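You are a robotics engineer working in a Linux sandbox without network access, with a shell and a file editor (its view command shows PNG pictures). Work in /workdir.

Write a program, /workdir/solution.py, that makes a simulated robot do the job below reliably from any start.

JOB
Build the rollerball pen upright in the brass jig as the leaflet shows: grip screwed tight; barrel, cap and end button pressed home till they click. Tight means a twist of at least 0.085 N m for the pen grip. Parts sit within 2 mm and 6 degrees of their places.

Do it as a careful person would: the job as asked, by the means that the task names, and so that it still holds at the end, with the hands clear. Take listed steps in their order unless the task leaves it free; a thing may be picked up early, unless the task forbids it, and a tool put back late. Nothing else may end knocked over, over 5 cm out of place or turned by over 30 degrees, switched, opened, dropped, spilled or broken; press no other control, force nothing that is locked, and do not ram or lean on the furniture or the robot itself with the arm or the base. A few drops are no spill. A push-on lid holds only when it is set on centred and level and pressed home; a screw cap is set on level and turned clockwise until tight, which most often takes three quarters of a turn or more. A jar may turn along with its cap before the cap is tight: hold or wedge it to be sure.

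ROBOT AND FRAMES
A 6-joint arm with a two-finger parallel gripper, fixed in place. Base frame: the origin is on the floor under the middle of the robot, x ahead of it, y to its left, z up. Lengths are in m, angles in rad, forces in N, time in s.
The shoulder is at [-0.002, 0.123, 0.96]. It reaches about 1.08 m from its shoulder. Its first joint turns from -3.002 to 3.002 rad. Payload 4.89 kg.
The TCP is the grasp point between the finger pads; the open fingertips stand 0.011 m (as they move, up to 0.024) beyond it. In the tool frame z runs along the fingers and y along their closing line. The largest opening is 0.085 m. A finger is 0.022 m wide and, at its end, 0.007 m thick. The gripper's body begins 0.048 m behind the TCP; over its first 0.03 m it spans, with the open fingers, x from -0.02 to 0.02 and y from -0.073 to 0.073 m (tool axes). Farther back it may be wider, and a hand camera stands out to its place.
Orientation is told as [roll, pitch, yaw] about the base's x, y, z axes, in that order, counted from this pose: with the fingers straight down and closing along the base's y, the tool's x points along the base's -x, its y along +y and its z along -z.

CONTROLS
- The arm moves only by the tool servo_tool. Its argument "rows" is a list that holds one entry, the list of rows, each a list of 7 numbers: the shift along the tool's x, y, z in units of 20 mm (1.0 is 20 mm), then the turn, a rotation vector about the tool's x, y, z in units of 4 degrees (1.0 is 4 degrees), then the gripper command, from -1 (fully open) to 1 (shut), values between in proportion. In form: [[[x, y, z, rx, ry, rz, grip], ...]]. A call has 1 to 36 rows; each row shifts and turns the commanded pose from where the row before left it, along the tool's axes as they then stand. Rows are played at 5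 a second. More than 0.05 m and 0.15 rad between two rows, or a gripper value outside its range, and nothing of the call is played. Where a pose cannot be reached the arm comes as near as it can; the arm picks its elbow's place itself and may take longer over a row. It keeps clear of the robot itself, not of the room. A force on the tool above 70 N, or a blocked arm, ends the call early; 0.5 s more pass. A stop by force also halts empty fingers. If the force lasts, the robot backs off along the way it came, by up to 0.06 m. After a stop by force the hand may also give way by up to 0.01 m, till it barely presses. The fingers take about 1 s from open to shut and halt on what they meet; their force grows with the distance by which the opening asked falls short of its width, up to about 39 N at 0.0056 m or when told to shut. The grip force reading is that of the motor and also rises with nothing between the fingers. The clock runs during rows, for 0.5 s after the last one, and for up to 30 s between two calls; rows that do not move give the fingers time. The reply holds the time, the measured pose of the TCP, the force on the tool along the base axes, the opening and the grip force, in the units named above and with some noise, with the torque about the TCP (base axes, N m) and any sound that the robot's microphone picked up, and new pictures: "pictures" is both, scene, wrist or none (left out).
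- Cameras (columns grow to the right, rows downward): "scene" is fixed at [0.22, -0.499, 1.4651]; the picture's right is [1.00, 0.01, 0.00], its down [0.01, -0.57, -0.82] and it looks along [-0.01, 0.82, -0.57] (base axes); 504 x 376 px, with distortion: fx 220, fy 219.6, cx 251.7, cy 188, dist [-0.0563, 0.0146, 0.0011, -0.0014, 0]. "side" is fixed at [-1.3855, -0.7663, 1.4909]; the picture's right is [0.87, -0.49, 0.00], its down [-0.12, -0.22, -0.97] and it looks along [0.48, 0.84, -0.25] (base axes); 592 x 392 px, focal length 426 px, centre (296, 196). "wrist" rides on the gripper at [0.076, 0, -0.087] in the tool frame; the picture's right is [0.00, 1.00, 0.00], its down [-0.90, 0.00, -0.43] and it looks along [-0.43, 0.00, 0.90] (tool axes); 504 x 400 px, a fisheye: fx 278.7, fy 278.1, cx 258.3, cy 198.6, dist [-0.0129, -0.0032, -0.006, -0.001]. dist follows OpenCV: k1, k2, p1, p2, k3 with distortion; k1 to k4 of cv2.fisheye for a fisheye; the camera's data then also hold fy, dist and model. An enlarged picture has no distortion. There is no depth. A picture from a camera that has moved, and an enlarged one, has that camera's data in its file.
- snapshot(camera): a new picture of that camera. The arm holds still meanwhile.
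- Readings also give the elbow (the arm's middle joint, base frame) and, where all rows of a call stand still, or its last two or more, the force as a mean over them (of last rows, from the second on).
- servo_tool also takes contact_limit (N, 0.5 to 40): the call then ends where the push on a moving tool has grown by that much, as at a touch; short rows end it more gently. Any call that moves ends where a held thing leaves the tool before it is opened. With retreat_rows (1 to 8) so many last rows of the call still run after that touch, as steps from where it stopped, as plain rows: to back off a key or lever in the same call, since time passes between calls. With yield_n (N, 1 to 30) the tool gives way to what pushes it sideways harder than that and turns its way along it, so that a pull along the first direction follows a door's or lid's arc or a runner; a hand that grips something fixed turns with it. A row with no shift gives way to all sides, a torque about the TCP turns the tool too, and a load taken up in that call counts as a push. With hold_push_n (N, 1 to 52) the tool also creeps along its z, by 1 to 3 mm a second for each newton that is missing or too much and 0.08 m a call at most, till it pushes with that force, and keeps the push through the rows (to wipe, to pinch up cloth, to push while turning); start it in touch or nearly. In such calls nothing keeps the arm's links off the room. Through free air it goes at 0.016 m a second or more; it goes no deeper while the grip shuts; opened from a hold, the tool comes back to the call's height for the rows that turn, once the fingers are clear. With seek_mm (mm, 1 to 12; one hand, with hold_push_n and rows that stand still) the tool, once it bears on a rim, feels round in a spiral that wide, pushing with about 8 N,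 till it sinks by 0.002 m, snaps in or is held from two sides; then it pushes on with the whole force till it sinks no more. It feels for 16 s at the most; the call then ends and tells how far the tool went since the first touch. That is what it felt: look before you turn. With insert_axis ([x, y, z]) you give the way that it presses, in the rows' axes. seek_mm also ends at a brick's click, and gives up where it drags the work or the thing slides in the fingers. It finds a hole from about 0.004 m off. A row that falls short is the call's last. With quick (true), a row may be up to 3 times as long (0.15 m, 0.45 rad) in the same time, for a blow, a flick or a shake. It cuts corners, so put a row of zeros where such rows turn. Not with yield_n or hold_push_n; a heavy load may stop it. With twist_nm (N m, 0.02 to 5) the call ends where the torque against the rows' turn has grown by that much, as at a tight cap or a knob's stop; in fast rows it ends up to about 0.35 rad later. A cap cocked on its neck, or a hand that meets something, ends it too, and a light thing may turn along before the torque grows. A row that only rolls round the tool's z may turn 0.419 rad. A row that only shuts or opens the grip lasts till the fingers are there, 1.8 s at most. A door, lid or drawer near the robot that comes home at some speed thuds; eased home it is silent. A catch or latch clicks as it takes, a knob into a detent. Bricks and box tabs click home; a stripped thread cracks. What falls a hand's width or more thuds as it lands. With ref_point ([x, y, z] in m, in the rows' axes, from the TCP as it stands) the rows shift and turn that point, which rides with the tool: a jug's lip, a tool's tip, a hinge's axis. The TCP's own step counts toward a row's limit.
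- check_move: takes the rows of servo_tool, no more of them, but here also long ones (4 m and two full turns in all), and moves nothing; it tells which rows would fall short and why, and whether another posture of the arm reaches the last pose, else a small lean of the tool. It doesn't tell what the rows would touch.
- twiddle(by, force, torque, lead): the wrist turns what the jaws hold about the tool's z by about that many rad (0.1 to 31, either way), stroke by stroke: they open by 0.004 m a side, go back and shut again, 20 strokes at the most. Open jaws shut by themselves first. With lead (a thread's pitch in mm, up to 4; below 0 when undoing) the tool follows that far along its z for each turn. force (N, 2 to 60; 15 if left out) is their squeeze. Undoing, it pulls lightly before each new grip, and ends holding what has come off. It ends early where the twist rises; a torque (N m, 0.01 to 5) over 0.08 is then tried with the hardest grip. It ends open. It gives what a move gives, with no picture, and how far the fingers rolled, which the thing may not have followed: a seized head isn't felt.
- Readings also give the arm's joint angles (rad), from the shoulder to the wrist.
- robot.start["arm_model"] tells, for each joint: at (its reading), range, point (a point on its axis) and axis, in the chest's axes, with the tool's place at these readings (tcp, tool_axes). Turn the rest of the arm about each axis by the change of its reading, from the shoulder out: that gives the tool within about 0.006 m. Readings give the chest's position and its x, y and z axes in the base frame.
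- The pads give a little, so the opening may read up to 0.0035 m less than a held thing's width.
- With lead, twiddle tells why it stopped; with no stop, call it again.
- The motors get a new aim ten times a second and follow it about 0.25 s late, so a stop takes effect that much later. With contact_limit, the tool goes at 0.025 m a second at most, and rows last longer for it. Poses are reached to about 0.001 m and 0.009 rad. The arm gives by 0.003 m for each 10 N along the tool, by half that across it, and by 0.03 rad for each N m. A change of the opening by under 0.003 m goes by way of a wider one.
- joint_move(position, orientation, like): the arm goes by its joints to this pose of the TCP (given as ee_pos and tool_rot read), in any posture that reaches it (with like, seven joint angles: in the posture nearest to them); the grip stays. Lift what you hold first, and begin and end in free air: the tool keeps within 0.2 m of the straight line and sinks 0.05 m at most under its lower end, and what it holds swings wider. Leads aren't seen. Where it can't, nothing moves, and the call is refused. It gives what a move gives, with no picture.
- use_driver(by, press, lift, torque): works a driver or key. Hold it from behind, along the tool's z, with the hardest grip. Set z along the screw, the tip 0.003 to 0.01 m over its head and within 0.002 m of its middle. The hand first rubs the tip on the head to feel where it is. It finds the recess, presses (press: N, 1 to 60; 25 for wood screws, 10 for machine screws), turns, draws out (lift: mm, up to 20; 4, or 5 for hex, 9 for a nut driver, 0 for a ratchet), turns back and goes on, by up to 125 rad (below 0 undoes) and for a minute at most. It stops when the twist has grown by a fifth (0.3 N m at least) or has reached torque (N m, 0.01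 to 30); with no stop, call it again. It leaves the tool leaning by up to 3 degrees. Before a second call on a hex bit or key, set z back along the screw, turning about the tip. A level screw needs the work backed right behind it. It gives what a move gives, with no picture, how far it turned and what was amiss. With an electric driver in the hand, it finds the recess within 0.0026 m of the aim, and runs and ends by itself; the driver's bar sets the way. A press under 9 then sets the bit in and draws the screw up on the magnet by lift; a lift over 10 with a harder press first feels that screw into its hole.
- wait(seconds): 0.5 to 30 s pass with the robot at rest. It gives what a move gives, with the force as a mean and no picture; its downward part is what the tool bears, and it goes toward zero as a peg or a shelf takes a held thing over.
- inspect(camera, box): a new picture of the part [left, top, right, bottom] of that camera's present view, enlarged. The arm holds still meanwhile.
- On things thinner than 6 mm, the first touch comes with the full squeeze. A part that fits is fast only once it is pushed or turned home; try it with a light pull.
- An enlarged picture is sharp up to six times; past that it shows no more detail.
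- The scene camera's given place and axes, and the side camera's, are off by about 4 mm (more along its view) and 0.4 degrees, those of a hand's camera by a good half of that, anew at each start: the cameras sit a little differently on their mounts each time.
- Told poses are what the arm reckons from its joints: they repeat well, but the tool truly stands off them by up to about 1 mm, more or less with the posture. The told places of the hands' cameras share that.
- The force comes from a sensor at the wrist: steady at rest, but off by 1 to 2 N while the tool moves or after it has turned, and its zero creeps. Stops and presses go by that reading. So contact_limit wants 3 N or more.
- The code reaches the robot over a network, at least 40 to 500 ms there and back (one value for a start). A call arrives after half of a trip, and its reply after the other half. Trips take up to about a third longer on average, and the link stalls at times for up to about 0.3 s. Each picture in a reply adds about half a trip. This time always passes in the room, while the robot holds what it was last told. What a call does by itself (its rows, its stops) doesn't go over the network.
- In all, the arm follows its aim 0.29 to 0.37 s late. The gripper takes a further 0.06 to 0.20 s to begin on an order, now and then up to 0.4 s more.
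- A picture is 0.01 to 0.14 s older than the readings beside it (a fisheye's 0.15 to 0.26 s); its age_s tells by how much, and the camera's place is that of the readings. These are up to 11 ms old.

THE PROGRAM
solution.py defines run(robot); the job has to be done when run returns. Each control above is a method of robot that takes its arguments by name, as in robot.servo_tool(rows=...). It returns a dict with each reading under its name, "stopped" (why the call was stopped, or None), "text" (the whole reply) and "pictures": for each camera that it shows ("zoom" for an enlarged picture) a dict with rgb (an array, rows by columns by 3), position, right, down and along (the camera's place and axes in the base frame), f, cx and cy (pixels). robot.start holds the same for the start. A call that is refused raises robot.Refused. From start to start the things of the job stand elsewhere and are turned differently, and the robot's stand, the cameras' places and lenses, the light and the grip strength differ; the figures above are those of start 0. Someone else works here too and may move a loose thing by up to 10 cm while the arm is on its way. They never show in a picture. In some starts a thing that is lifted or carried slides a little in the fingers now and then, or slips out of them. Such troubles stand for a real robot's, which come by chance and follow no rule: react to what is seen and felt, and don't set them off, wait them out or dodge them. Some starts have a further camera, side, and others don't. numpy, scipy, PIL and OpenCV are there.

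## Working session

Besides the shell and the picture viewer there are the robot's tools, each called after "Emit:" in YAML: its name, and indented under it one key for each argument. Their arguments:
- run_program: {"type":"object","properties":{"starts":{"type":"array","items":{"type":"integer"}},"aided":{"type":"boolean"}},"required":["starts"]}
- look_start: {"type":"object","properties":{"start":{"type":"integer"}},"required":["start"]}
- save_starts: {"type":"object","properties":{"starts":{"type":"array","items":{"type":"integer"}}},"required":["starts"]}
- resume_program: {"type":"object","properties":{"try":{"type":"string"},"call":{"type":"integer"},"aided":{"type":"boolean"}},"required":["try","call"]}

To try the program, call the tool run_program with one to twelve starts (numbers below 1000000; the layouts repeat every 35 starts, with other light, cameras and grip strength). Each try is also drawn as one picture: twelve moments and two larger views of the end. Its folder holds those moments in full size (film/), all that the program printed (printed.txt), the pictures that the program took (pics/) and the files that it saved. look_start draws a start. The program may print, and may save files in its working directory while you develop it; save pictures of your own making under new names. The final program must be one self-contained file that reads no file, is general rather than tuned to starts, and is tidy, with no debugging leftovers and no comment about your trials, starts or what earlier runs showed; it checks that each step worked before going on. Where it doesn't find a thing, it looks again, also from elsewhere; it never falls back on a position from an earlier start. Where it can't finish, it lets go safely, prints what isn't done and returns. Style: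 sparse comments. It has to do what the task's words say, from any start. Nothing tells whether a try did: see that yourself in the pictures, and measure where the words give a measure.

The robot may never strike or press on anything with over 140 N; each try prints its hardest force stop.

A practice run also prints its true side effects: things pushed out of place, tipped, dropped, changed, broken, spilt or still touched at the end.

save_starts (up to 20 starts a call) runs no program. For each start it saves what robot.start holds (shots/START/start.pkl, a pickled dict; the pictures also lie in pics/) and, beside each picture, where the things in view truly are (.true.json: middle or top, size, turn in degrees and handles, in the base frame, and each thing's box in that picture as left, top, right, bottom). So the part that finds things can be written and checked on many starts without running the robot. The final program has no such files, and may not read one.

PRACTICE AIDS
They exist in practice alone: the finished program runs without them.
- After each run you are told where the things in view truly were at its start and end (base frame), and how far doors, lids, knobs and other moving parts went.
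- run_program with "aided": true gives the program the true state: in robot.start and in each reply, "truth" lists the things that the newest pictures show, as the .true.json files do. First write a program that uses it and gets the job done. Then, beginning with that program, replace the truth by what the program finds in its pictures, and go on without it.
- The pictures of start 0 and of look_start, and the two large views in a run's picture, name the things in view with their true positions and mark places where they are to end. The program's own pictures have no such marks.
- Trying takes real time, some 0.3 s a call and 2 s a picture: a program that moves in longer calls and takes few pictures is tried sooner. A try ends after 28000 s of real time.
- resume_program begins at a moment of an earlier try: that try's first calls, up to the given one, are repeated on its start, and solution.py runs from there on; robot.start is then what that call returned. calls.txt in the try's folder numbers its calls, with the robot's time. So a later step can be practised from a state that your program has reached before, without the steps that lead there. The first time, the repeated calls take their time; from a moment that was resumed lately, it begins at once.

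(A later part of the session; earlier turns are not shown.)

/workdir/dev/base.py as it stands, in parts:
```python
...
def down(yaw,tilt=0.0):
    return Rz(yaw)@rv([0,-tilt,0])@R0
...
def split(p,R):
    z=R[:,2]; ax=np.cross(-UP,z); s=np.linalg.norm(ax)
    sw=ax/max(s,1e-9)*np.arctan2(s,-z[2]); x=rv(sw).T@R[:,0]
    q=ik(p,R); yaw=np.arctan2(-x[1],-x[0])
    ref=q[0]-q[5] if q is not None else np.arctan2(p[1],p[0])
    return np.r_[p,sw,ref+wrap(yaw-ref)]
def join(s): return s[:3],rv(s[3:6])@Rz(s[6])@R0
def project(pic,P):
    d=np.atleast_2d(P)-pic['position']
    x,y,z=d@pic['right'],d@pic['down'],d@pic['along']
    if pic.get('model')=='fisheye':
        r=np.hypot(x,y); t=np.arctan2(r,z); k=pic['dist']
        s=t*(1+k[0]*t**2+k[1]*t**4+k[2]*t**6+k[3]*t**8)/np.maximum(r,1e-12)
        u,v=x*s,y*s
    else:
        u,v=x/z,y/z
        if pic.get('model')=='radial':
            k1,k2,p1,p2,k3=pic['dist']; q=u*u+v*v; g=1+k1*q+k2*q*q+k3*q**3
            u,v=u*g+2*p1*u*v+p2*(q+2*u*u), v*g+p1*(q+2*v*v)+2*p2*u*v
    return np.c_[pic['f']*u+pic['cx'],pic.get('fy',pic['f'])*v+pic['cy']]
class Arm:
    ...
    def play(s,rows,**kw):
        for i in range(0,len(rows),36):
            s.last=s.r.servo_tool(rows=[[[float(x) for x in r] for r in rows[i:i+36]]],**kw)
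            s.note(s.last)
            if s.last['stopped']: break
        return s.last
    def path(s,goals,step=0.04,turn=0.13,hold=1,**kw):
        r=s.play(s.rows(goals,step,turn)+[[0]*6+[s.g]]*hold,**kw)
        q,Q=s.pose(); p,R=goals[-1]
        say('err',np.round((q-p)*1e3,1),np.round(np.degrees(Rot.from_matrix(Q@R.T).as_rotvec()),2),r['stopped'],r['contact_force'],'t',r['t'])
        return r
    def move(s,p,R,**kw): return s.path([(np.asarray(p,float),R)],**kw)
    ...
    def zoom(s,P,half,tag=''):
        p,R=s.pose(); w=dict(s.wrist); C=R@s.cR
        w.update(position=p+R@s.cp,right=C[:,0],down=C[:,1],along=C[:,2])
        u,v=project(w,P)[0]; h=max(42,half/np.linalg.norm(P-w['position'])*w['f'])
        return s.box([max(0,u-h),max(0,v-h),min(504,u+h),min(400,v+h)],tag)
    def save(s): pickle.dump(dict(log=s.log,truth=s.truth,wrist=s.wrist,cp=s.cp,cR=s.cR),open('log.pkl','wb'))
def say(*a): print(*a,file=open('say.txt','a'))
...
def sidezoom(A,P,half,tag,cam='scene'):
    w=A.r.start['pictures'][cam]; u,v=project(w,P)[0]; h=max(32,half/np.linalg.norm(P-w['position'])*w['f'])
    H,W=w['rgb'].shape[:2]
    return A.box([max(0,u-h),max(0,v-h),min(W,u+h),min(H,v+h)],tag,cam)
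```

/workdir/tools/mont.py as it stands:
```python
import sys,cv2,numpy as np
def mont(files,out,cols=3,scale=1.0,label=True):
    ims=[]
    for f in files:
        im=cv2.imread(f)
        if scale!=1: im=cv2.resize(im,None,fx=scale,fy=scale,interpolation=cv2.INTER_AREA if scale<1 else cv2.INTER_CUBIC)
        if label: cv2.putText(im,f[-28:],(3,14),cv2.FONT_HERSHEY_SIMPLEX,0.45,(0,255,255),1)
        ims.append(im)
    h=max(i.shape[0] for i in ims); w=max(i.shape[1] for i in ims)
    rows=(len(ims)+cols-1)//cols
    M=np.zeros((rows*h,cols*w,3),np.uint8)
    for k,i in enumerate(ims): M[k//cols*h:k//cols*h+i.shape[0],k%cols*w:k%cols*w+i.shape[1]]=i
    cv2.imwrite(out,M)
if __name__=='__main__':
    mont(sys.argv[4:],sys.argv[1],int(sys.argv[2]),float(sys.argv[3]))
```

View /workdir/tmp/m.png

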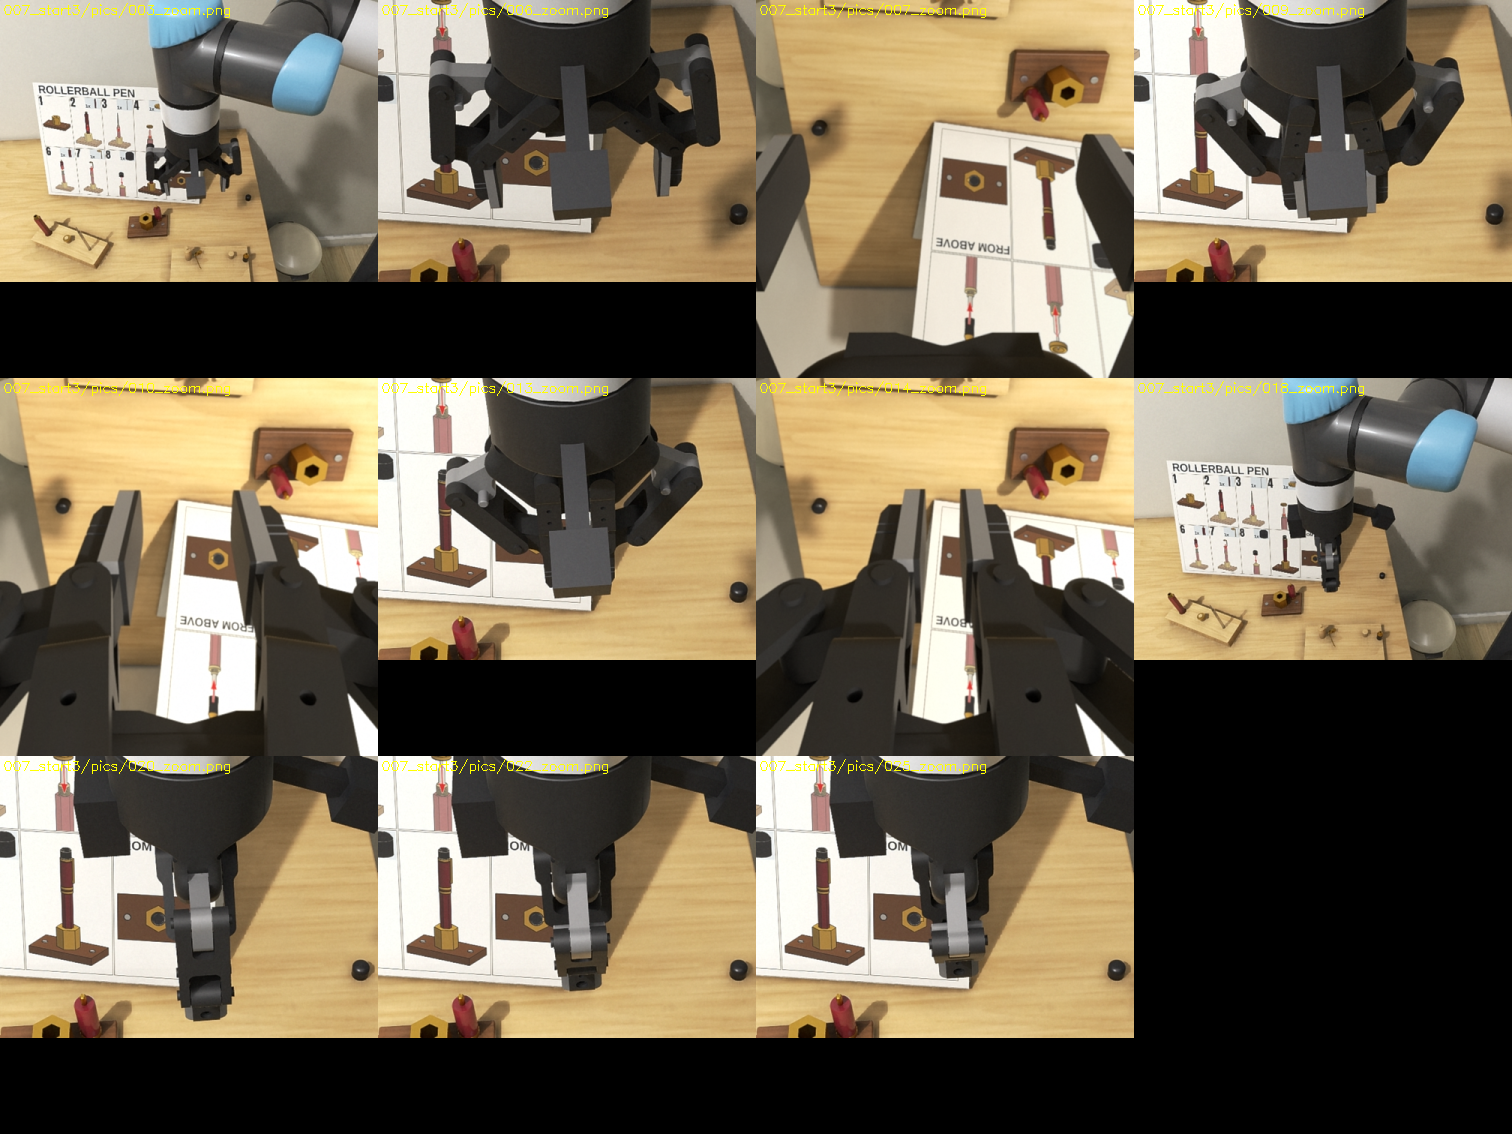

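View /workdir/tmp/m2.png

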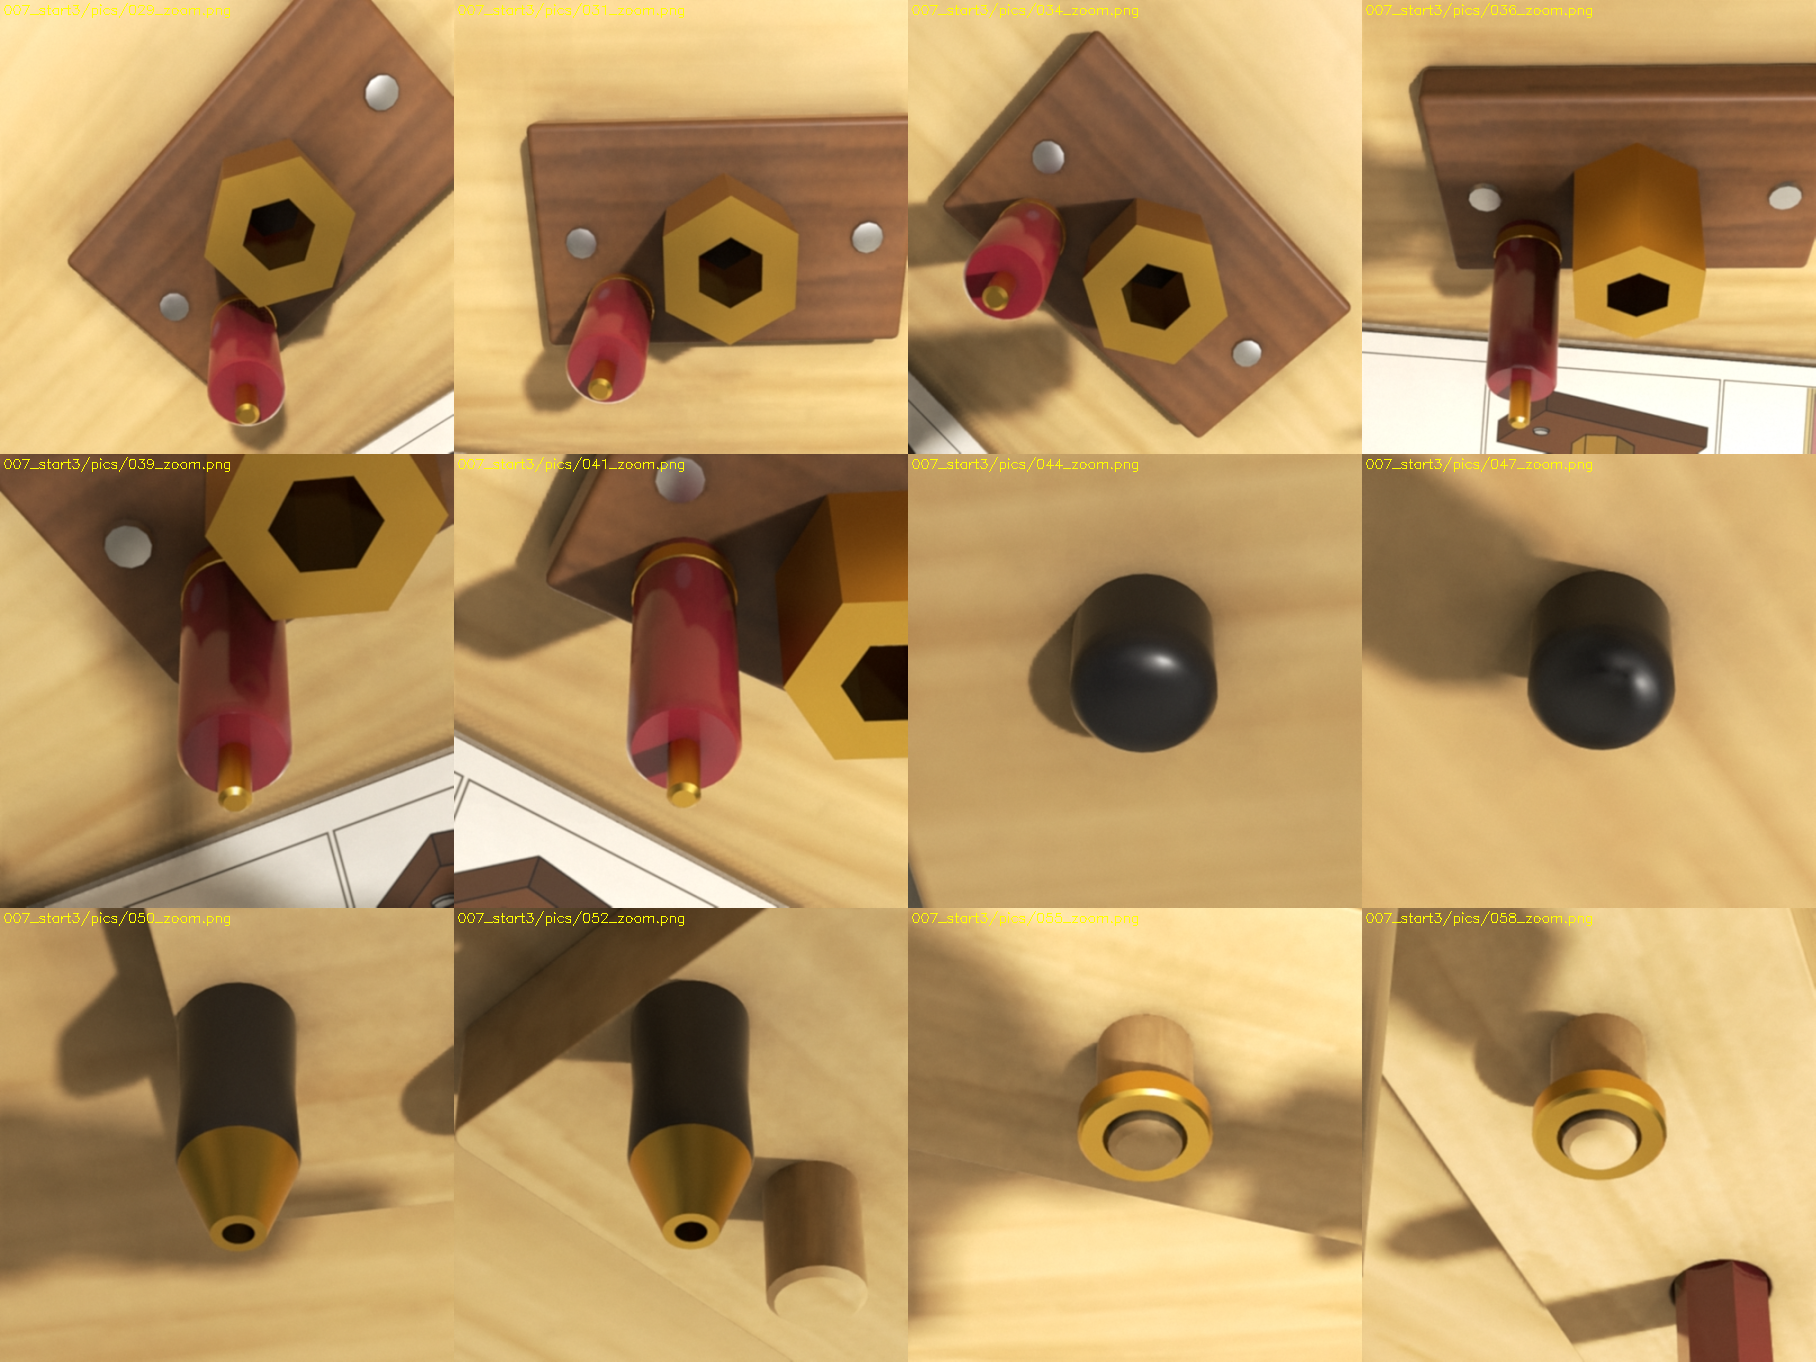

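View /workdir/tmp/m3.png

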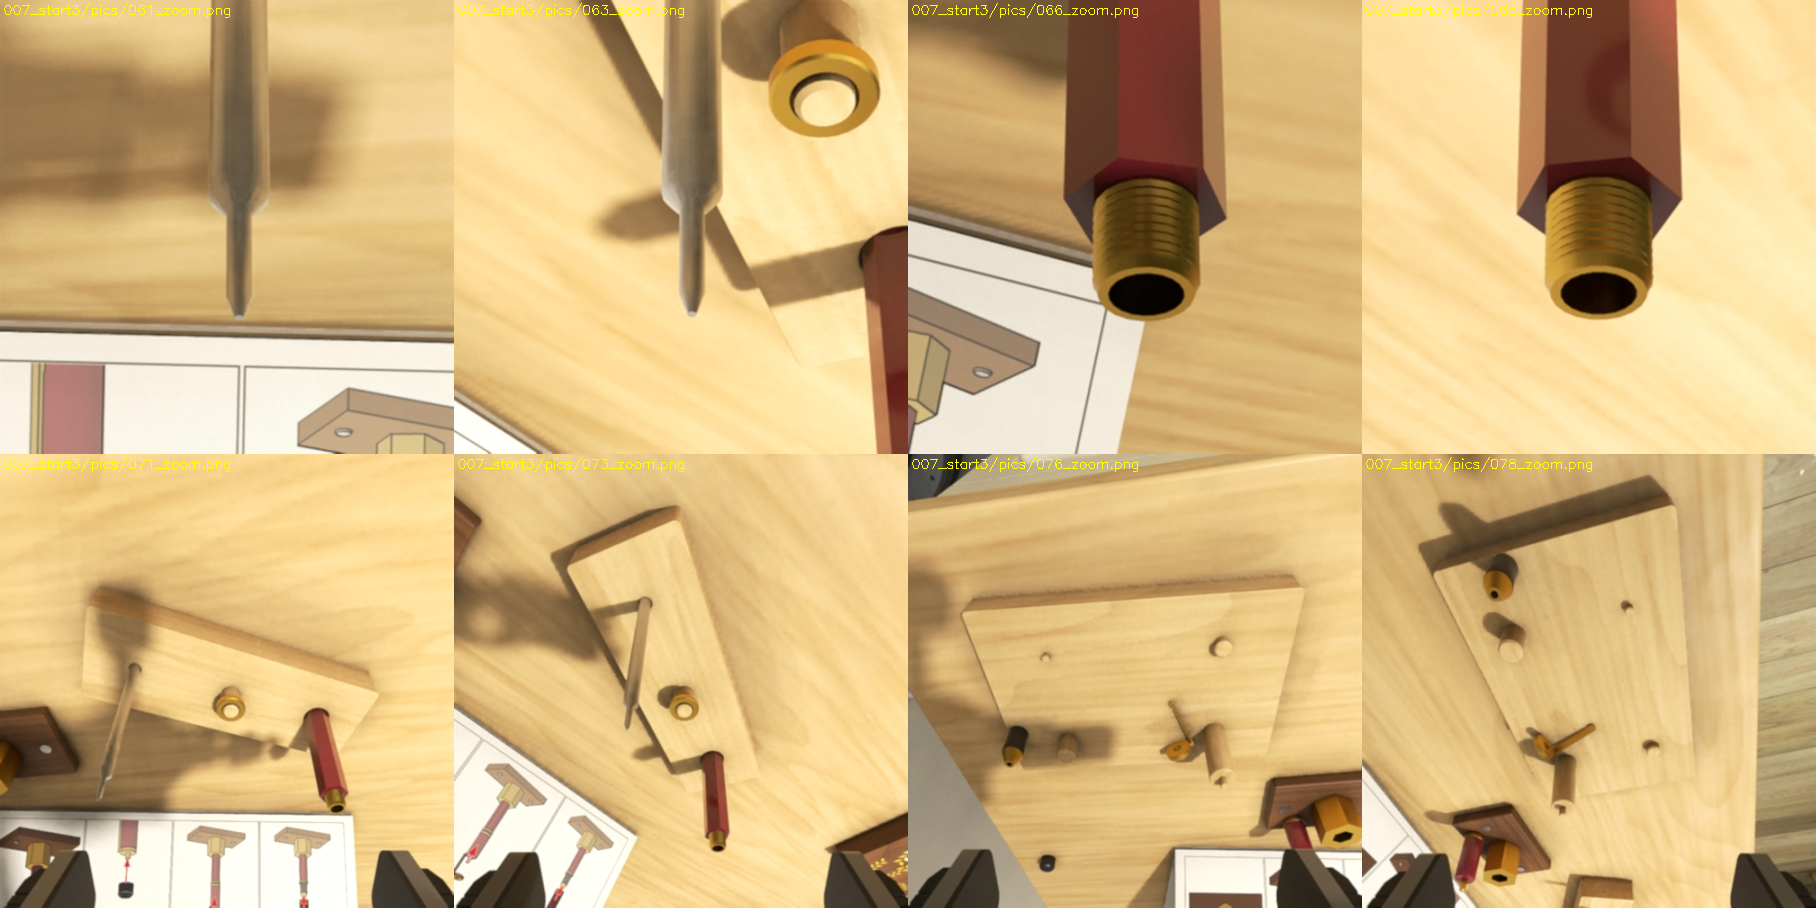

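```bash
cd /workdir; mkdir -p src; cat > src/a_geometry.py <<'E'
"""Builds the rollerball pen in the brass jig, guided by the wrist camera and the force sensor."""
import cv2
import numpy as np
from scipy import ndimage
from scipy.spatial.transform import Rotation

MM = 0.001
X, Y, UP = np.eye(3)
DOWNWARD = np.diag([-1.0, 1.0, -1.0])


# ---------------------------------------------------------------- geometry

def unit(v):
    return v / np.maximum(np.linalg.norm(v, axis=-1, keepdims=True), 1e-12)


def wrap(angle, period=2 * np.pi):
    return (angle + period / 2) % period - period / 2


def turn(vector):
    return cv2.Rodrigues(np.asarray(vector, float))[0]


def turn_vector(matrix):
    return Rotation.from_matrix(matrix).as_rotvec()


def bearing(v):
    return np.arctan2(v[1], v[0])


def level(angle):
    return np.array([np.cos(angle), np.sin(angle), 0.0])


def swing(a, b):
    """Rotation vector of the least turn that takes direction a to b."""
    axis = np.cross(a, b)
    return unit(axis) * np.arctan2(np.linalg.norm(axis), a @ b)


class Pose:
    def __init__(self, p=(0, 0, 0), R=np.eye(3)):
        self.p, self.R = np.array(p, float), np.array(R, float)

    def __matmul__(self, other):
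        return Pose(self.p + self.R @ other.p, self.R @ other.R)

    def __call__(self, points):
        return np.asarray(points) @ self.R.T + self.p

    def inverse(self):
        return Pose(-self.p @ self.R, self.R.T)

    def local(self, points):
        return (np.asarray(points) - self.p) @ self.R

    def shifted(self, by):
        return Pose(self.p + by, self.R)

    @property
    def axis(self):
        return self.R[:, 2]

    @property
    def yaw(self):
        return bearing(self.R[:, 0])


def upright(p, yaw=0.0):
    return Pose(p, turn(UP * yaw))


def hand_turn(heading, lean=0.0):
    """Fingers down and leaning towards the heading; the camera trails behind."""
    return turn(UP * heading) @ turn(-Y * lean) @ DOWNWARD
E
cat > src/b_shapes.py <<'E'


# ---------------------------------------------------------------- shapes (given in mm)

def hexagon(across_flats):
    a = np.radians(30 + 60 * np.arange(6))
    return across_flats / np.sqrt(3) * np.c_[np.cos(a), np.sin(a)]


def rectangle(x0, x1, y0, y1):
    return np.array([[x0, y0], [x1, y0], [x1, y1], [x0, y1]], float)


def circle(radius, count, centre=(0, 0)):
    a = 2 * np.pi * np.arange(count) / count
    return radius * np.c_[np.cos(a), np.sin(a)] + centre


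class Shape:
    """A rigid thing made of convex pieces, with the edges and skin that a camera sees."""

    def __init__(self, pitch=0.8):
        self.pitch = pitch
        self.edges, self.flanks, self.skin = np.zeros((0, 6)), np.zeros((0, 6)), np.zeros((0, 7))
        self.pieces = []

    def line(self, a, b):
        a, b = np.array(a, float), np.array(b, float)
        n = max(2, int(np.linalg.norm(b - a) / self.pitch))
        points = a + np.outer((np.arange(n) + 0.5) / n, b - a)
        self.edges = np.r_[self.edges, np.c_[points * MM, np.tile(unit(b - a), (n, 1))]]
        return self

    def loop(self, corners, z):
        for a, b in zip(corners, np.roll(corners, -1, 0)):
            self.line([*a, z], [*b, z])
        return self

    def rim(self, radius, z, centre=(0, 0)):
        n = max(12, int(2 * np.pi * radius / self.pitch))
        c = circle(1, n)
        rows = np.c_[(radius * c + centre) * MM, np.full(n, z * MM), -c[:, 1], c[:, 0], np.zeros(n)]
        self.edges = np.r_[self.edges, rows]
        return self

    def piece(self, low, z0, high, z1):
        low, high = np.c_[low, np.full(len(low), z0)] * MM, np.c_[high, np.full(len(high), z1)] * MM
        normals = unit(np.cross(np.roll(low + high, -1, 0) - (low + high), high - low))
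        planes = np.c_[normals, np.sum(normals * low, 1)]
        self.pieces.append(np.r_[planes, [[0, 0, 1, z1 * MM], [0, 0, -1, -z0 * MM]]])

    def cover(self, points, normals, colour):
        rows = np.c_[points * MM, np.broadcast_to(normals, points.shape), np.full(len(points), colour)]
        self.skin = np.r_[self.skin, rows]

    def prism(self, corners, z0, z1, colour, drawn=True):
        self.piece(corners, z0, corners, z1)
        step, middle = 2.5 * self.pitch, corners.mean(0)
        heights = np.linspace(z0, z1, 2 * int((z1 - z0) / step) + 3)[1::2]
        for a, b in zip(corners, np.roll(corners, -1, 0)):
            along = np.linspace(a, b, 2 * int(np.linalg.norm(b - a) / step) + 3)[1::2]
            outward = unit(np.array([b[1] - a[1], a[0] - b[0], 0]))
            self.cover(np.array([[*q, z] for q in along for z in heights]), outward, colour)
            face = np.concatenate([middle + k * (along - middle) for k in (0.65, 0.85)])
            self.cover(np.c_[face, np.full(len(face), z1)], UP, colour)
            self.cover(np.c_[face, np.full(len(face), z0)], -UP, colour)
            if drawn:
                self.line([*a, z0], [*a, z1])
        return self.loop(corners, z0).loop(corners, z1) if drawn else self

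    def lathe(self, profile, colour, centre=(0, 0)):
        """A turned piece; the profile lists (radius, height) from the bottom up."""
        for (r0, z0), (r1, z1) in zip(profile, profile[1:]):
            length = np.hypot(r1 - r0, z1 - z0)
            nr, nz = (z1 - z0) / length, (r0 - r1) / length
            if z1 > z0:
                self.piece(circle(r0, 16, centre), z0, circle(r1, 16, centre), z1)
                for k in np.linspace(0, 1, 2 * max(1, round(length / self.pitch)) + 1)[1::2]:
                    row = [*(np.array([*centre, r0 + k * (r1 - r0), z0 + k * (z1 - z0)]) * MM), nr, nz]
                    self.flanks = np.r_[self.flanks, [row]]
            for k in np.linspace(0, 1, 2 * int(length / (2.5 * self.pitch)) + 3)[1::2]:
                r = r0 + k * (r1 - r0)
                c = circle(1, max(6, int(2.5 * r / self.pitch)))
                points = np.c_[r * c + centre, np.full(len(c), z0 + k * (z1 - z0))]
                self.cover(points, np.c_[nr * c, np.full(len(c), nz)], colour)
        return self

    def hides(self, eye, points, slack=0.2 * MM):
        """Which of the points lie behind this shape, seen from the eye (all in its own frame)."""
        hidden = np.zeros(len(points), bool)
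        for planes in self.pieces:
            room = planes[:, 3] - slack - planes[:, :3] @ eye
            rate = (points - eye) @ planes[:, :3].T
            t = room / np.where(np.abs(rate) < 1e-12, 1e-12, rate)
            enters = np.where(rate < 0, t, 0).max(1)
            hidden |= enters < np.where(rate >= 0, t, 1).min(1).clip(max=1)
        return hidden

    def outline(self, eye):
        """Visible edge points, each with a direction across its edge."""
        points = self.edges[:, :3]
        across = unit(np.cross(self.edges[:, 3:], points - eye))
        cx, cy, r, z, nr, nz = self.flanks.T
        cos = (nr * r - nz * (eye[2] - z)) / (nr * np.hypot(eye[0] - cx, eye[1] - cy) + 1e-12)
        seen = np.abs(cos) < 0.98
        for side in (-1, 1):
            a = np.arctan2(eye[1] - cy, eye[0] - cx) + side * np.arccos(cos.clip(-1, 1))
            points = np.r_[points, np.c_[cx + r * np.cos(a), cy + r * np.sin(a), z][seen]]
            across = np.r_[across, np.c_[nr * np.cos(a), nr * np.sin(a), nz][seen]]
        seen = ~self.hides(eye, points, 0.05 * MM)
        return points[seen], across[seen]

    def surface(self, eye):
        """Visible skin points and their colours."""
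        skin = self.skin[np.sum(unit(eye - self.skin[:, :3]) * self.skin[:, 3:6], 1) > 0.3]
        skin = skin[~self.hides(eye, skin[:, :3])]
        return skin[:, :3], skin[:, 6].astype(int)

    def distance(self, points):
        """A lower bound of the distance from each point to the shape."""
        return np.min([(points @ q[:, :3].T - q[:, 3]).max(1) for q in self.pieces], 0)


WOOD, BRASS, RED, BLACK, WALNUT, WHITE, ANY = range(7)
E
cat > dev/meas.py <<'E'
# offline shape measurement
import sys; sys.path.insert(0,'tools')
exec(open('src/a_geometry.py').read()); exec(open('src/b_shapes.py').read())
import pickle
from scipy.optimize import least_squares
np.set_printoptions(precision=2,suppress=True,linewidth=150)
def cam(e,cal):
    z=e['pic']; R=e['R']; C=np.c_[z['right'],z['down'],z['along']]
    u,_,v=np.linalg.svd(C); C=u@v
    return Pose(z['position']+R@cal[:3]*MM,R@turn(cal[3:]*1e-3)@R.T@C)
def proj(e,c,P):
    q=c.local(P); z=e['pic']; return q[:,:2]/q[:,2:]*z['f']+[z['cx'],z['cy']]
def edges(e,uv,n,L):
    if 'im' not in e: e['im']=cv2.GaussianBlur(e['pic']['rgb'].astype(np.float32),(0,0),0.8)
    s=np.arange(-L-1,L+1.1,0.5); t=np.c_[-n[:,1],n[:,0]]
    pr=0
    for k in (-1.5,0,1.5):
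        g=(uv+k*t)[:,None]+s[None,:,None]*n[:,None]
        pr=pr+cv2.remap(e['im'],g[...,0].astype(np.float32),g[...,1].astype(np.float32),cv2.INTER_LINEAR,borderMode=cv2.BORDER_REPLICATE)/3
    d=pr[:,4:]-pr[:,:-4]; m=(pr[:,4:]+pr[:,:-4])/2+12; s=s[2:-2]
    mag=np.linalg.norm(d,axis=2); rel=d/m; lum=rel.mean(2,keepdims=True)
    st=np.sqrt(lum[...,0]**2+6*((rel-lum)**2).sum(2))
    pk=np.zeros_like(mag,bool); pk[:,1:-1]=(mag[:,1:-1]>mag[:,:-2])&(mag[:,1:-1]>=mag[:,2:])
    sub=np.zeros_like(mag); sub[:,1:-1]=0.25*(mag[:,:-2]-mag[:,2:])/np.minimum(mag[:,:-2]-2*mag[:,1:-1]+mag[:,2:],-1e-6)
    return s+np.where(pk,sub,0), np.where(pk,st**2/(st**2+0.12**2),0)
def outline_all(sh,eye):
    # fixed ordering for differentiation
    points=sh.edges[:,:3]; across=unit(np.cross(sh.edges[:,3:],points-eye)); ok=np.ones(len(points),bool)
    cx,cy,r,z,nr,nz=sh.flanks.T
    cos=(nr*r-nz*(eye[2]-z))/(nr*np.hypot(eye[0]-cx,eye[1]-cy)+1e-12)
    for side in(-1,1):
        a=np.arctan2(eye[1]-cy,eye[0]-cx)+side*np.arccos(cos.clip(-1,1))
        points=np.r_[points,np.c_[cx+r*np.cos(a),cy+r*np.sin(a),z]]; across=np.r_[across,np.c_[nr*np.cos(a),nr*np.sin(a),nz]]; ok=np.r_[ok,abs(cos)<.98]
    return points,across,ok
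def draw(items,cal,out,cols=4,scale=1.0):
    ims=[]
    for sh,pose,es in items:
        for e in es:
            c=cam(e,cal); P,N=sh.outline(pose.local(c.p)); uv=proj(e,c,pose(P))
            im=cv2.resize(e['pic']['rgb'][...,::-1],None,fx=scale,fy=scale,interpolation=cv2.INTER_CUBIC).copy()
            for u,v in (uv+.5)*scale-.5:
                if abs(u)<3000 and abs(v)<3000: cv2.circle(im,(int(u*16),int(v*16)),14,(255,255,0),-1,cv2.LINE_AA,4)
            ims.append(im)
    h=max(i.shape[0] for i in ims); w=max(i.shape[1] for i in ims)
    M=np.zeros(((len(ims)+cols-1)//cols*h,cols*w,3),np.uint8)
    for k,i in enumerate(ims): M[k//cols*h:k//cols*h+i.shape[0],k%cols*w:k%cols*w+i.shape[1]]=i
    cv2.imwrite(out,M)
def solve(build,x0,sig,sched=(20,12,8,5,3,2,1.5,1,1)):
    """build(x)->(cal,[(shape,pose,entries)]); correspondences by nearest model point"""
    x=np.array(x0,float); x0=x.copy(); sig=np.array(sig,float); free=np.flatnonzero(sig>0)
    for sg in sched:
        cal,items=build(x); obs=[]
        for k,(sh,pose,es) in enumerate(items):
            for e in es:
                c=cam(e,cal); P,N=sh.outline(pose.local(c.p))
                uv=proj(e,c,pose(P)); n=unit(proj(e,c,pose(P+1e-4*N))-uv)
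                H,W=e['pic']['rgb'].shape[:2]; ok=(uv>4).all(1)&(uv<[W-5,H-5]).all(1)
                P,uv,n=P[ok],uv[ok],n[ok]
                if not len(P): continue
                s,st=edges(e,uv,n,int(2.5*sg+2)); w=st*np.exp(-s**2/(2*sg*sg)); j=w.argmax(1); i=np.arange(len(j))
                obs.append((k,e,P,uv,n,s[i,j],w[i,j]))
        r=np.concatenate([o[5] for o in obs]); w=np.concatenate([o[6] for o in obs]); J=[]
        for f in free:
            y=x.copy(); y[f]+=1e-3; cal2,it2=build(y); col=[]
            for k,e,P,uv,n,_,_ in obs:
                sh,pose,_=it2[k]; c=cam(e,cal2); Q=outline_all(sh,pose.local(c.p))[0]
                Q0=outline_all(items[k][0],items[k][1].local(cam(e,cal).p))[0]
                if len(Q)!=len(Q0): idx=((P[:,None]-Q[None])**2).sum(2).argmin(1); D=np.clip(Q[idx]-P,-2e-6,2e-6)
                else: idx=((P[:,None]-Q0[None])**2).sum(2).argmin(1); D=Q[idx]-Q0[idx]
                col.append(((proj(e,c,pose(P+D))-uv)*n).sum(1)/1e-3)
            J.append(np.concatenate(col))
        J=np.array(J).T; W=w/(max(sg,1)**2*4)
        H=J.T@(J*W[:,None])+np.diag(1/sig[free]**2)
        x[free]+=np.linalg.solve(H,J.T@(W*r)-(x-x0)[free]/sig[free]**2)
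    print('support',w.mean().round(2),'rms',np.sqrt((w*r*r).sum()/w.sum()).round(2))
    return x
E
cat > tmp/m1.py <<'E'
exec(open('dev/meas.py').read())
L=pickle.load(open('runs/007_start3/log.pkl','rb'))['log']
E=lambda t:[e for e in L if e['tag']==t]
def jig(af,hole,h,a,b,sx,sr):
    s=Shape(1.0).prism(hexagon(af),12,12+h,BRASS).loop(hexagon(hole),12+h).prism(rectangle(-a,a,-b,b),0,12,WALNUT,False)
    return s.rim(sr,12.3,(sx,0)).rim(sr,12.3,(-sx,0))
def build(x):
    return x[:6],[(jig(*x[10:]),upright(x[6:9]*MM,np.radians(x[9])),E('jig'))]
# triangulate hole centre first
pts=[(310,260),(307,303),(276,330),(308,328)]
A=[];b=[]
for e,(u,v) in zip(E('jig'),pts):
    c=cam(e,np.zeros(6)); z=e['pic']; d=unit(c.R@[(u-z['cx'])/z['f'],(v-z['cy'])/z['f'],1]); M=np.eye(3)-np.outer(d,d); A.append(M); b.append(M@c.p)
P=np.linalg.lstsq(np.vstack(A),np.concatenate(b),rcond=None)[0]; print(P*1e3)
x0=[0]*6+[*P[:2]*1e3,P[2]*1e3-42,-135,32,15,30,50,30,38,4]
x=solve(build,x0,[3]*3+[5]*3+[5,5,5,10,3,2,5,0,0,3,1],(30,20,20,12,12,8,5,3,2,1.5,1,1))
print(x); draw(build(x)[1],x[:6],'tmp/m.png',4,0.9)
E
python3 tmp/m1.py
```

```text
[624.95 288.19 942.71]
support 0.8 rms 0.34
[  -1.07   -0.1    -0.76    1.75    0.45    1.64  624.93  287.26  900.6  -134.92   30.18   14.37   31.63   50.     30.     38.15    3.96]
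```

View /workdir/tmp/m.png

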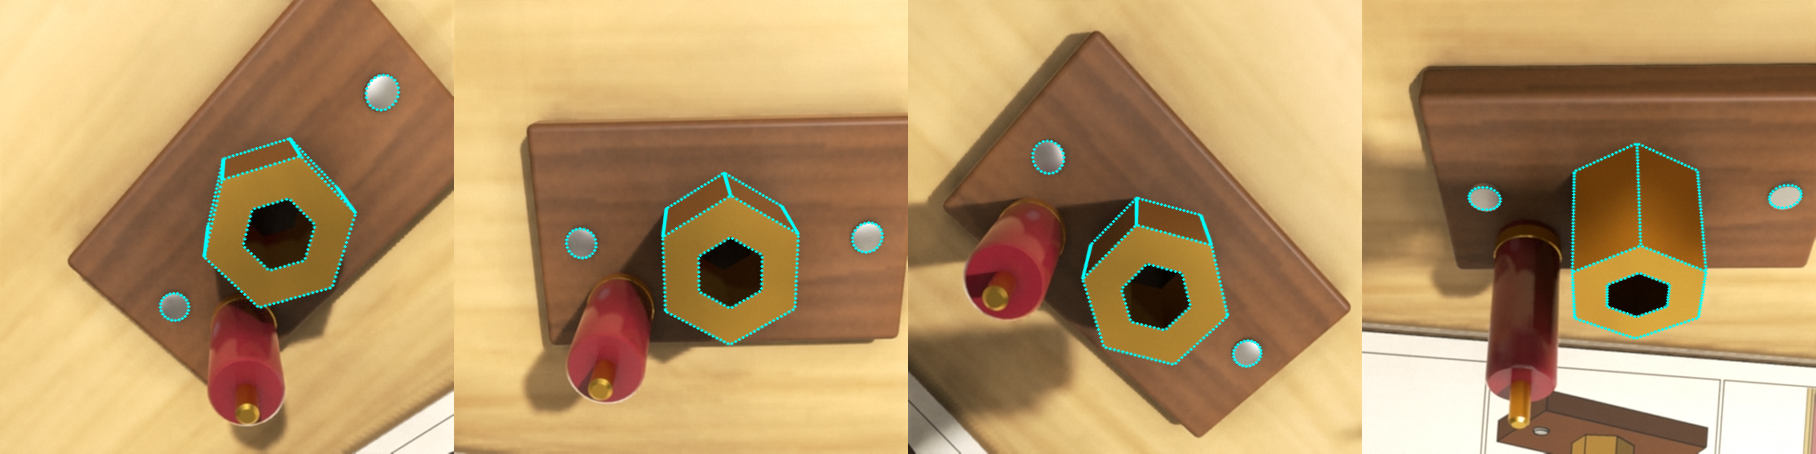

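```bash
cd /workdir; cat > tmp/m2.py <<'E'
exec(open('dev/meas.py').read())
D=pickle.load(open('runs/007_start3/log.pkl','rb')); L=D['log']
E=lambda t:[e for e in L if e['tag']==t]
cal=np.array([-1.07,-0.1,-0.76,1.75,0.45,1.64])
allit=[]
def go(name,mk,p0,dims,dsig,es,yaw=0,ysig=0,tilt=0,sched=(14,10,8,5,3,2,1.5,1,1)):
    def build(x): return cal,[(mk(*x[6:]),Pose(x[:3]*MM,turn(np.r_[x[4:6],0]*np.pi/180)@turn(UP*np.radians(x[3]))),es)]
    x=solve(build,[*p0,yaw,0,0,*dims],[2,2,1.0,ysig,tilt,tilt,*dsig],sched); print(name,x); allit.extend(build(x)[1])
def cap(r,h,rb,b0,b1,rs,hs):
    return Shape().lathe([(r,0),(r,h)],RED).lathe([(rb,b0),(rb,b1)],BRASS).lathe([(rs,h),(rs,hs-.7),(rs-.7,hs)],BRASS).rim(r,0).rim(r,h).rim(rb,b0).rim(rb,b1).rim(rs,h).rim(rs-.7,hs)
go('cap',cap,(618,255,912.3),(8.5,48,9,1.5,4.5,2.5,57),(1,2,1,1,1,.5,1),E('cap')+E('jig'))
def button(r,h1,r2,h2,r3,h3): return Shape().lathe([(r,0),(r,h1),(r2,h2),(r3,h3),(.1,14)],BLACK).rim(r,0)
go('button',button,(486,46,900.3),(8,10,7,12.3,4.5,13.6),(1,1,.5,.5,.5,.3),E('button'))
def grip(r,rw,hw,r2,h,rt,ht,rh): return Shape().lathe([(r,0),(rw,hw),(r2,h)],BLACK).lathe([(r2,h),(rt,ht)],BRASS).rim(r,0).rim(r2,h).rim(rt,ht).rim(rh,ht)
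go('grip',grip,(380,201,918.3),(7,6.5,11,7,20,3,30,1.7),(1,1,2,1,2,1,1,.5),E('grip'))
def ring(r,ri,h,c): return Shape().lathe([(r,0),(r,h-c),(r-c,h)],BRASS).rim(r,0).rim(r,h-c).rim(ri,h).rim(r-c,h)
go('ring',ring,(728,445,938.3),(9,5.5,4,.5),(.5,.5,.5,.3),E('ring')+E('refill')[1:])
def refill(r,h1,rt,h2,h3,re,h): return Shape().lathe([(r,0),(r,h1),(rt,h2),(rt,h3),(re,h)],ANY).rim(re,h)
go('refill',refill,(671,425,906.3),(3,107,1.25,110,120,.4,123),(.5,3,.5,3,2,.2,1),E('refill')+E('block'),tilt=.3)
def barrel(af,h,rt,c,rb,ht): return Shape().prism(hexagon(af),0,h,RED).lathe([(rt,h),(rt,ht-c),(rt-c,ht)],BRASS).rim(rt,h).rim(rt-c,ht).rim(rb,ht)
go('barrel',barrel,(784,466,906.3),(14,88,5,.7,3.4,98),(.5,2,.5,.3,.5,1),E('barrel')+E('block'),-160,3,.3)
allit=[(s,p,es[:2]) for s,p,es in allit]
draw(allit,cal,'tmp/m.png',4,0.9)
E
python3 tmp/m2.py
```

```text
support 0.56 rms 0.73
cap [617.13 255.15 912.11   0.     0.     0.     8.72  45.66   8.51   1.31   5.06   2.43  57.2 ]
support 0.63 rms 0.54
button [484.68  46.97 900.2    0.     0.     0.     7.92  10.64   7.12  12.36   4.5   13.6 ]
support 0.68 rms 0.58
grip [379.22 201.82 917.95   0.     0.     0.     6.84   6.51  10.2    6.62  21.14   3.01  30.19   1.7 ]
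support 0.59 rms 0.66
ring [727.23 446.06 938.45   0.     0.     0.     8.82   5.54   3.62   0.5 ]
support 0.49 rms 0.68
refill [670.31 425.38 906.16   0.    -0.07   0.25   3.02 107.86   1.18 110.98 120.2    0.39 123.  ]
support 0.66 rms 0.48
barrel [ 783.58  466.59  906.25 -160.03   -0.01    0.     14.09   87.98    5.13    0.6     3.55   97.99]
```

View /workdir/tmp/m.png

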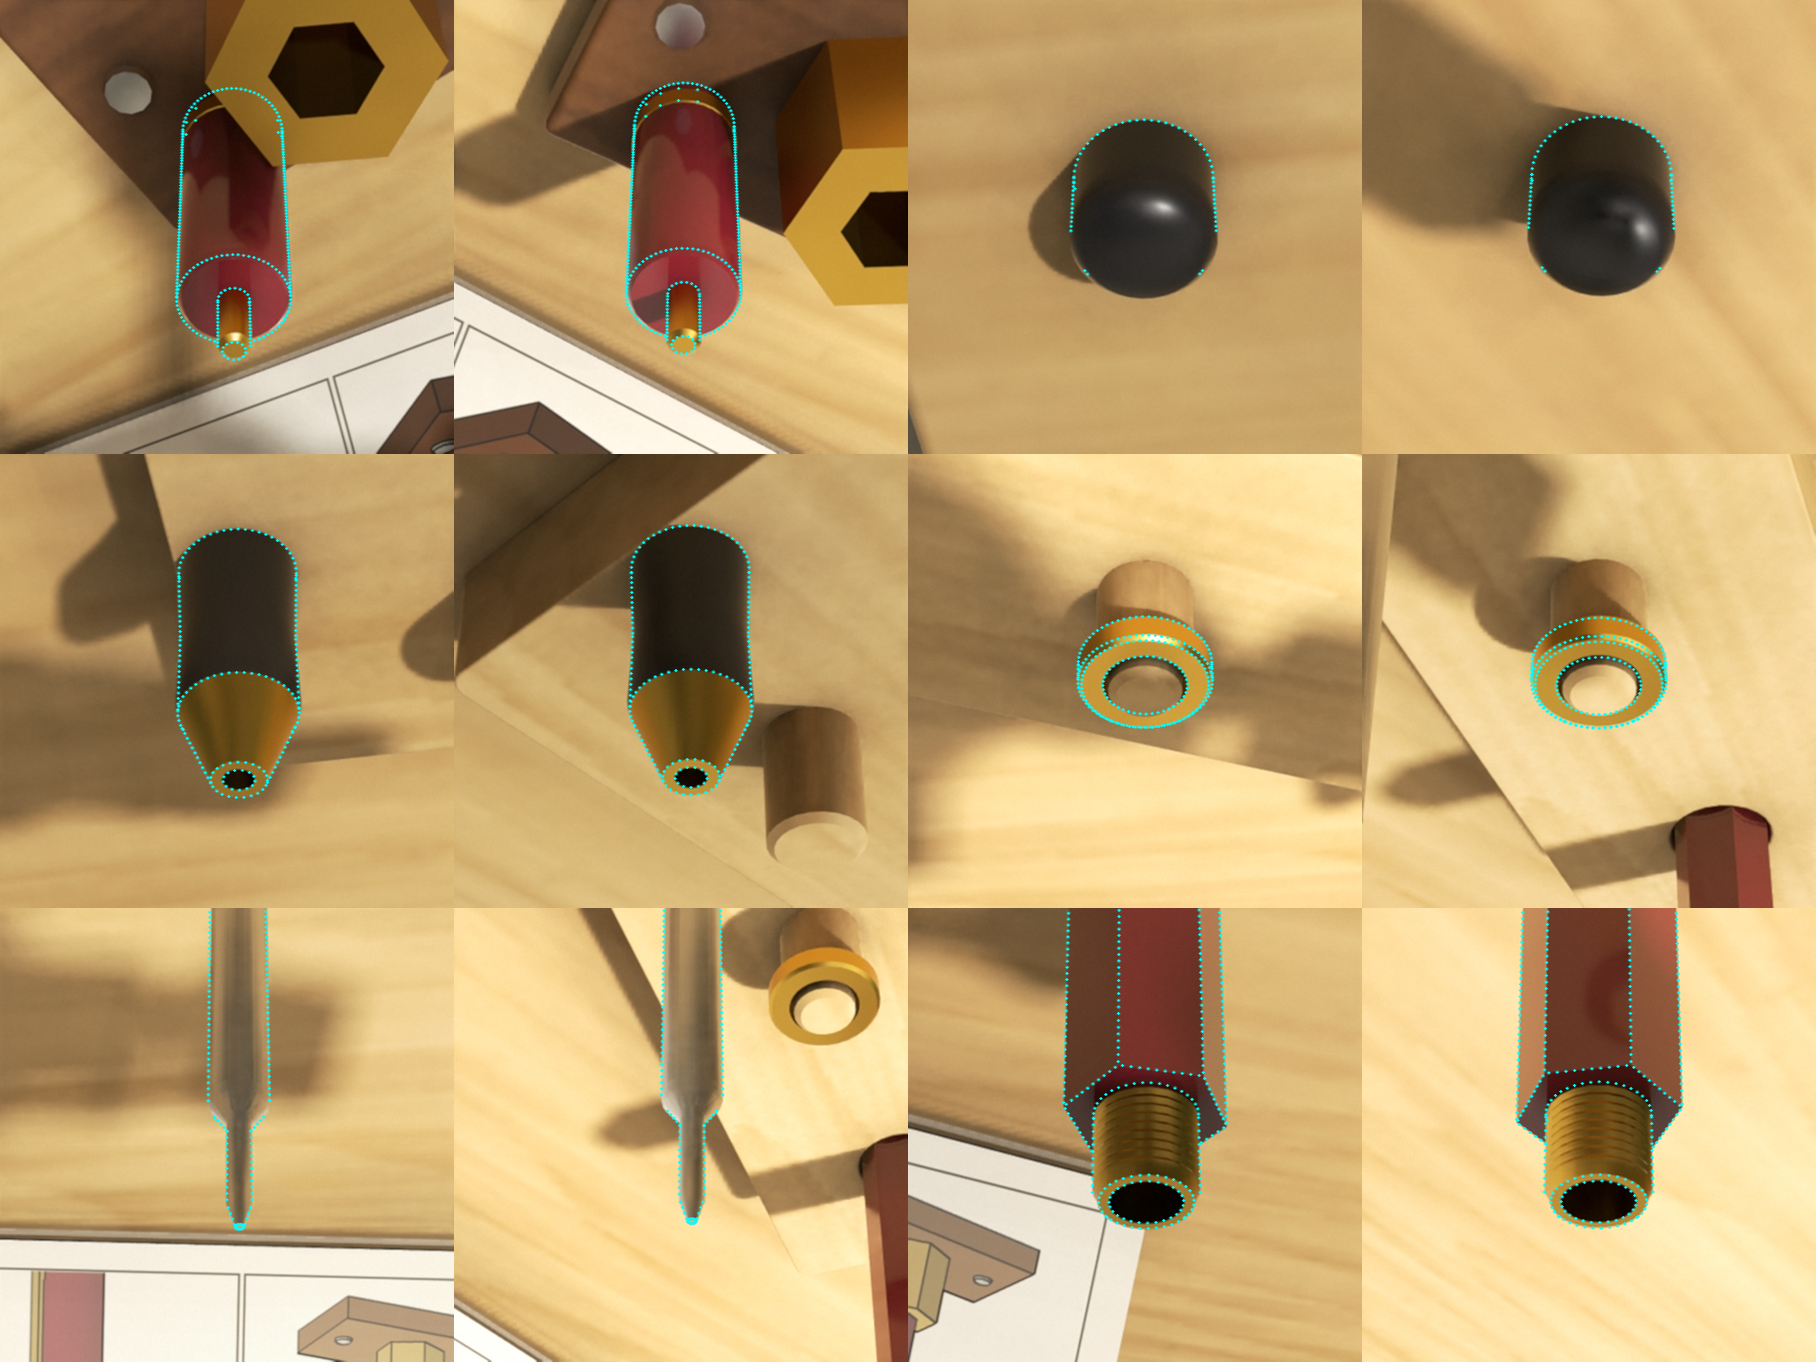

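```bash
cd /workdir
cat >> dev/base.py <<'E'
def err(A,p,R):
    q,Q=A.pose(); return q-p,Rot.from_matrix(Q@R.T).as_rotvec()
def short(r): return ' | '.join(l for l in r['text'].split('\n') if not l.startswith(('chest','elbow','joint','tool_rot')))
def settle(A,p,R,n=4,tip=0.0):
    for i in range(n):
        d,w=err(A,p,R)
        if np.linalg.norm(d)<0.00015 and np.linalg.norm(w)<0.0015: break
        A.move(p,R)
def zrows(A,dz,step,g=None):
    p,R=A.pose(); n=max(1,int(np.ceil(abs(dz)/step-1e-6)))
    return [[*(R.T@UP*dz/n/0.02),0,0,0,A.g]]*n
E
cat > dev/e4.py <<'E'
def run(robot):
    A=Arm(robot); p,R=A.pose()
    A.move(p+[0,0,0.06],R); A.grip(0.03)
    B=np.array([783.58,466.59,906.25])*1e-3; R=down(np.radians(-10.03),0.35)
    g=B+[0,0,0.070]-R[:,2]*0.012
    A.path([(np.array([0.5,0.3,1.25]),down(0)),(g-R[:,2]*0.06,R)])
    say('zero rows'); 
    for i in range(3): A.play([[0]*6+[A.g]]*2); say(np.round(np.r_[err(A,g-R[:,2]*0.06,R)]*1e3,1))
    say('corr')
    for i in range(5): A.move(g-R[:,2]*0.06,R)
    A.move(g,R,step=0.015); settle(A,g,R)
    A.zoom(B+[0,0,0.07],0.025,'pre')
    say(short(A.grip(0.0,1))); A.zoom(B+[0,0,0.07],0.025,'held')
    say(short(A.play(zrows(A,0.06,0.01))))
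    A.zoom(B+[0,0,0.10],0.04,'held')
    J=np.array([624.93,287.26,944.2])*1e-3; R2=down(np.radians(-44.92),0.35)
    h=J+[0,0,0.070+0.008]-R2[:,2]*0.012
    A.path([(h+[0,0,0.04],R2),(h,R2)]); settle(A,h,R2)
    A.zoom(J+[0,0,0.004],0.02,'hover'); A.zoom(J+[0,0,0.04],0.04,'hover')
    sidezoom(A,J+[0,0,0.03],0.05,'side')
    say(short(robot.wait(seconds=0.5)))
    say(short(A.play(zrows(A,-0.045,0.002),contact_limit=4)))
    A.zoom(J+[0,0,0.004],0.02,'in')
    A.save()
E
cat dev/base.py dev/e4.py > solution.py
cat > tools/last.sh <<'E'
# usage: last.sh cols scale
cd /workdir; d=$(ls -d runs/* | tail -1); echo $d; cat $d/say.txt; python3 tools/mont.py tmp/m.png ${1:-4} ${2:-0.75} $d/pics/*zoom.png
E
```

```text
(no output)
```

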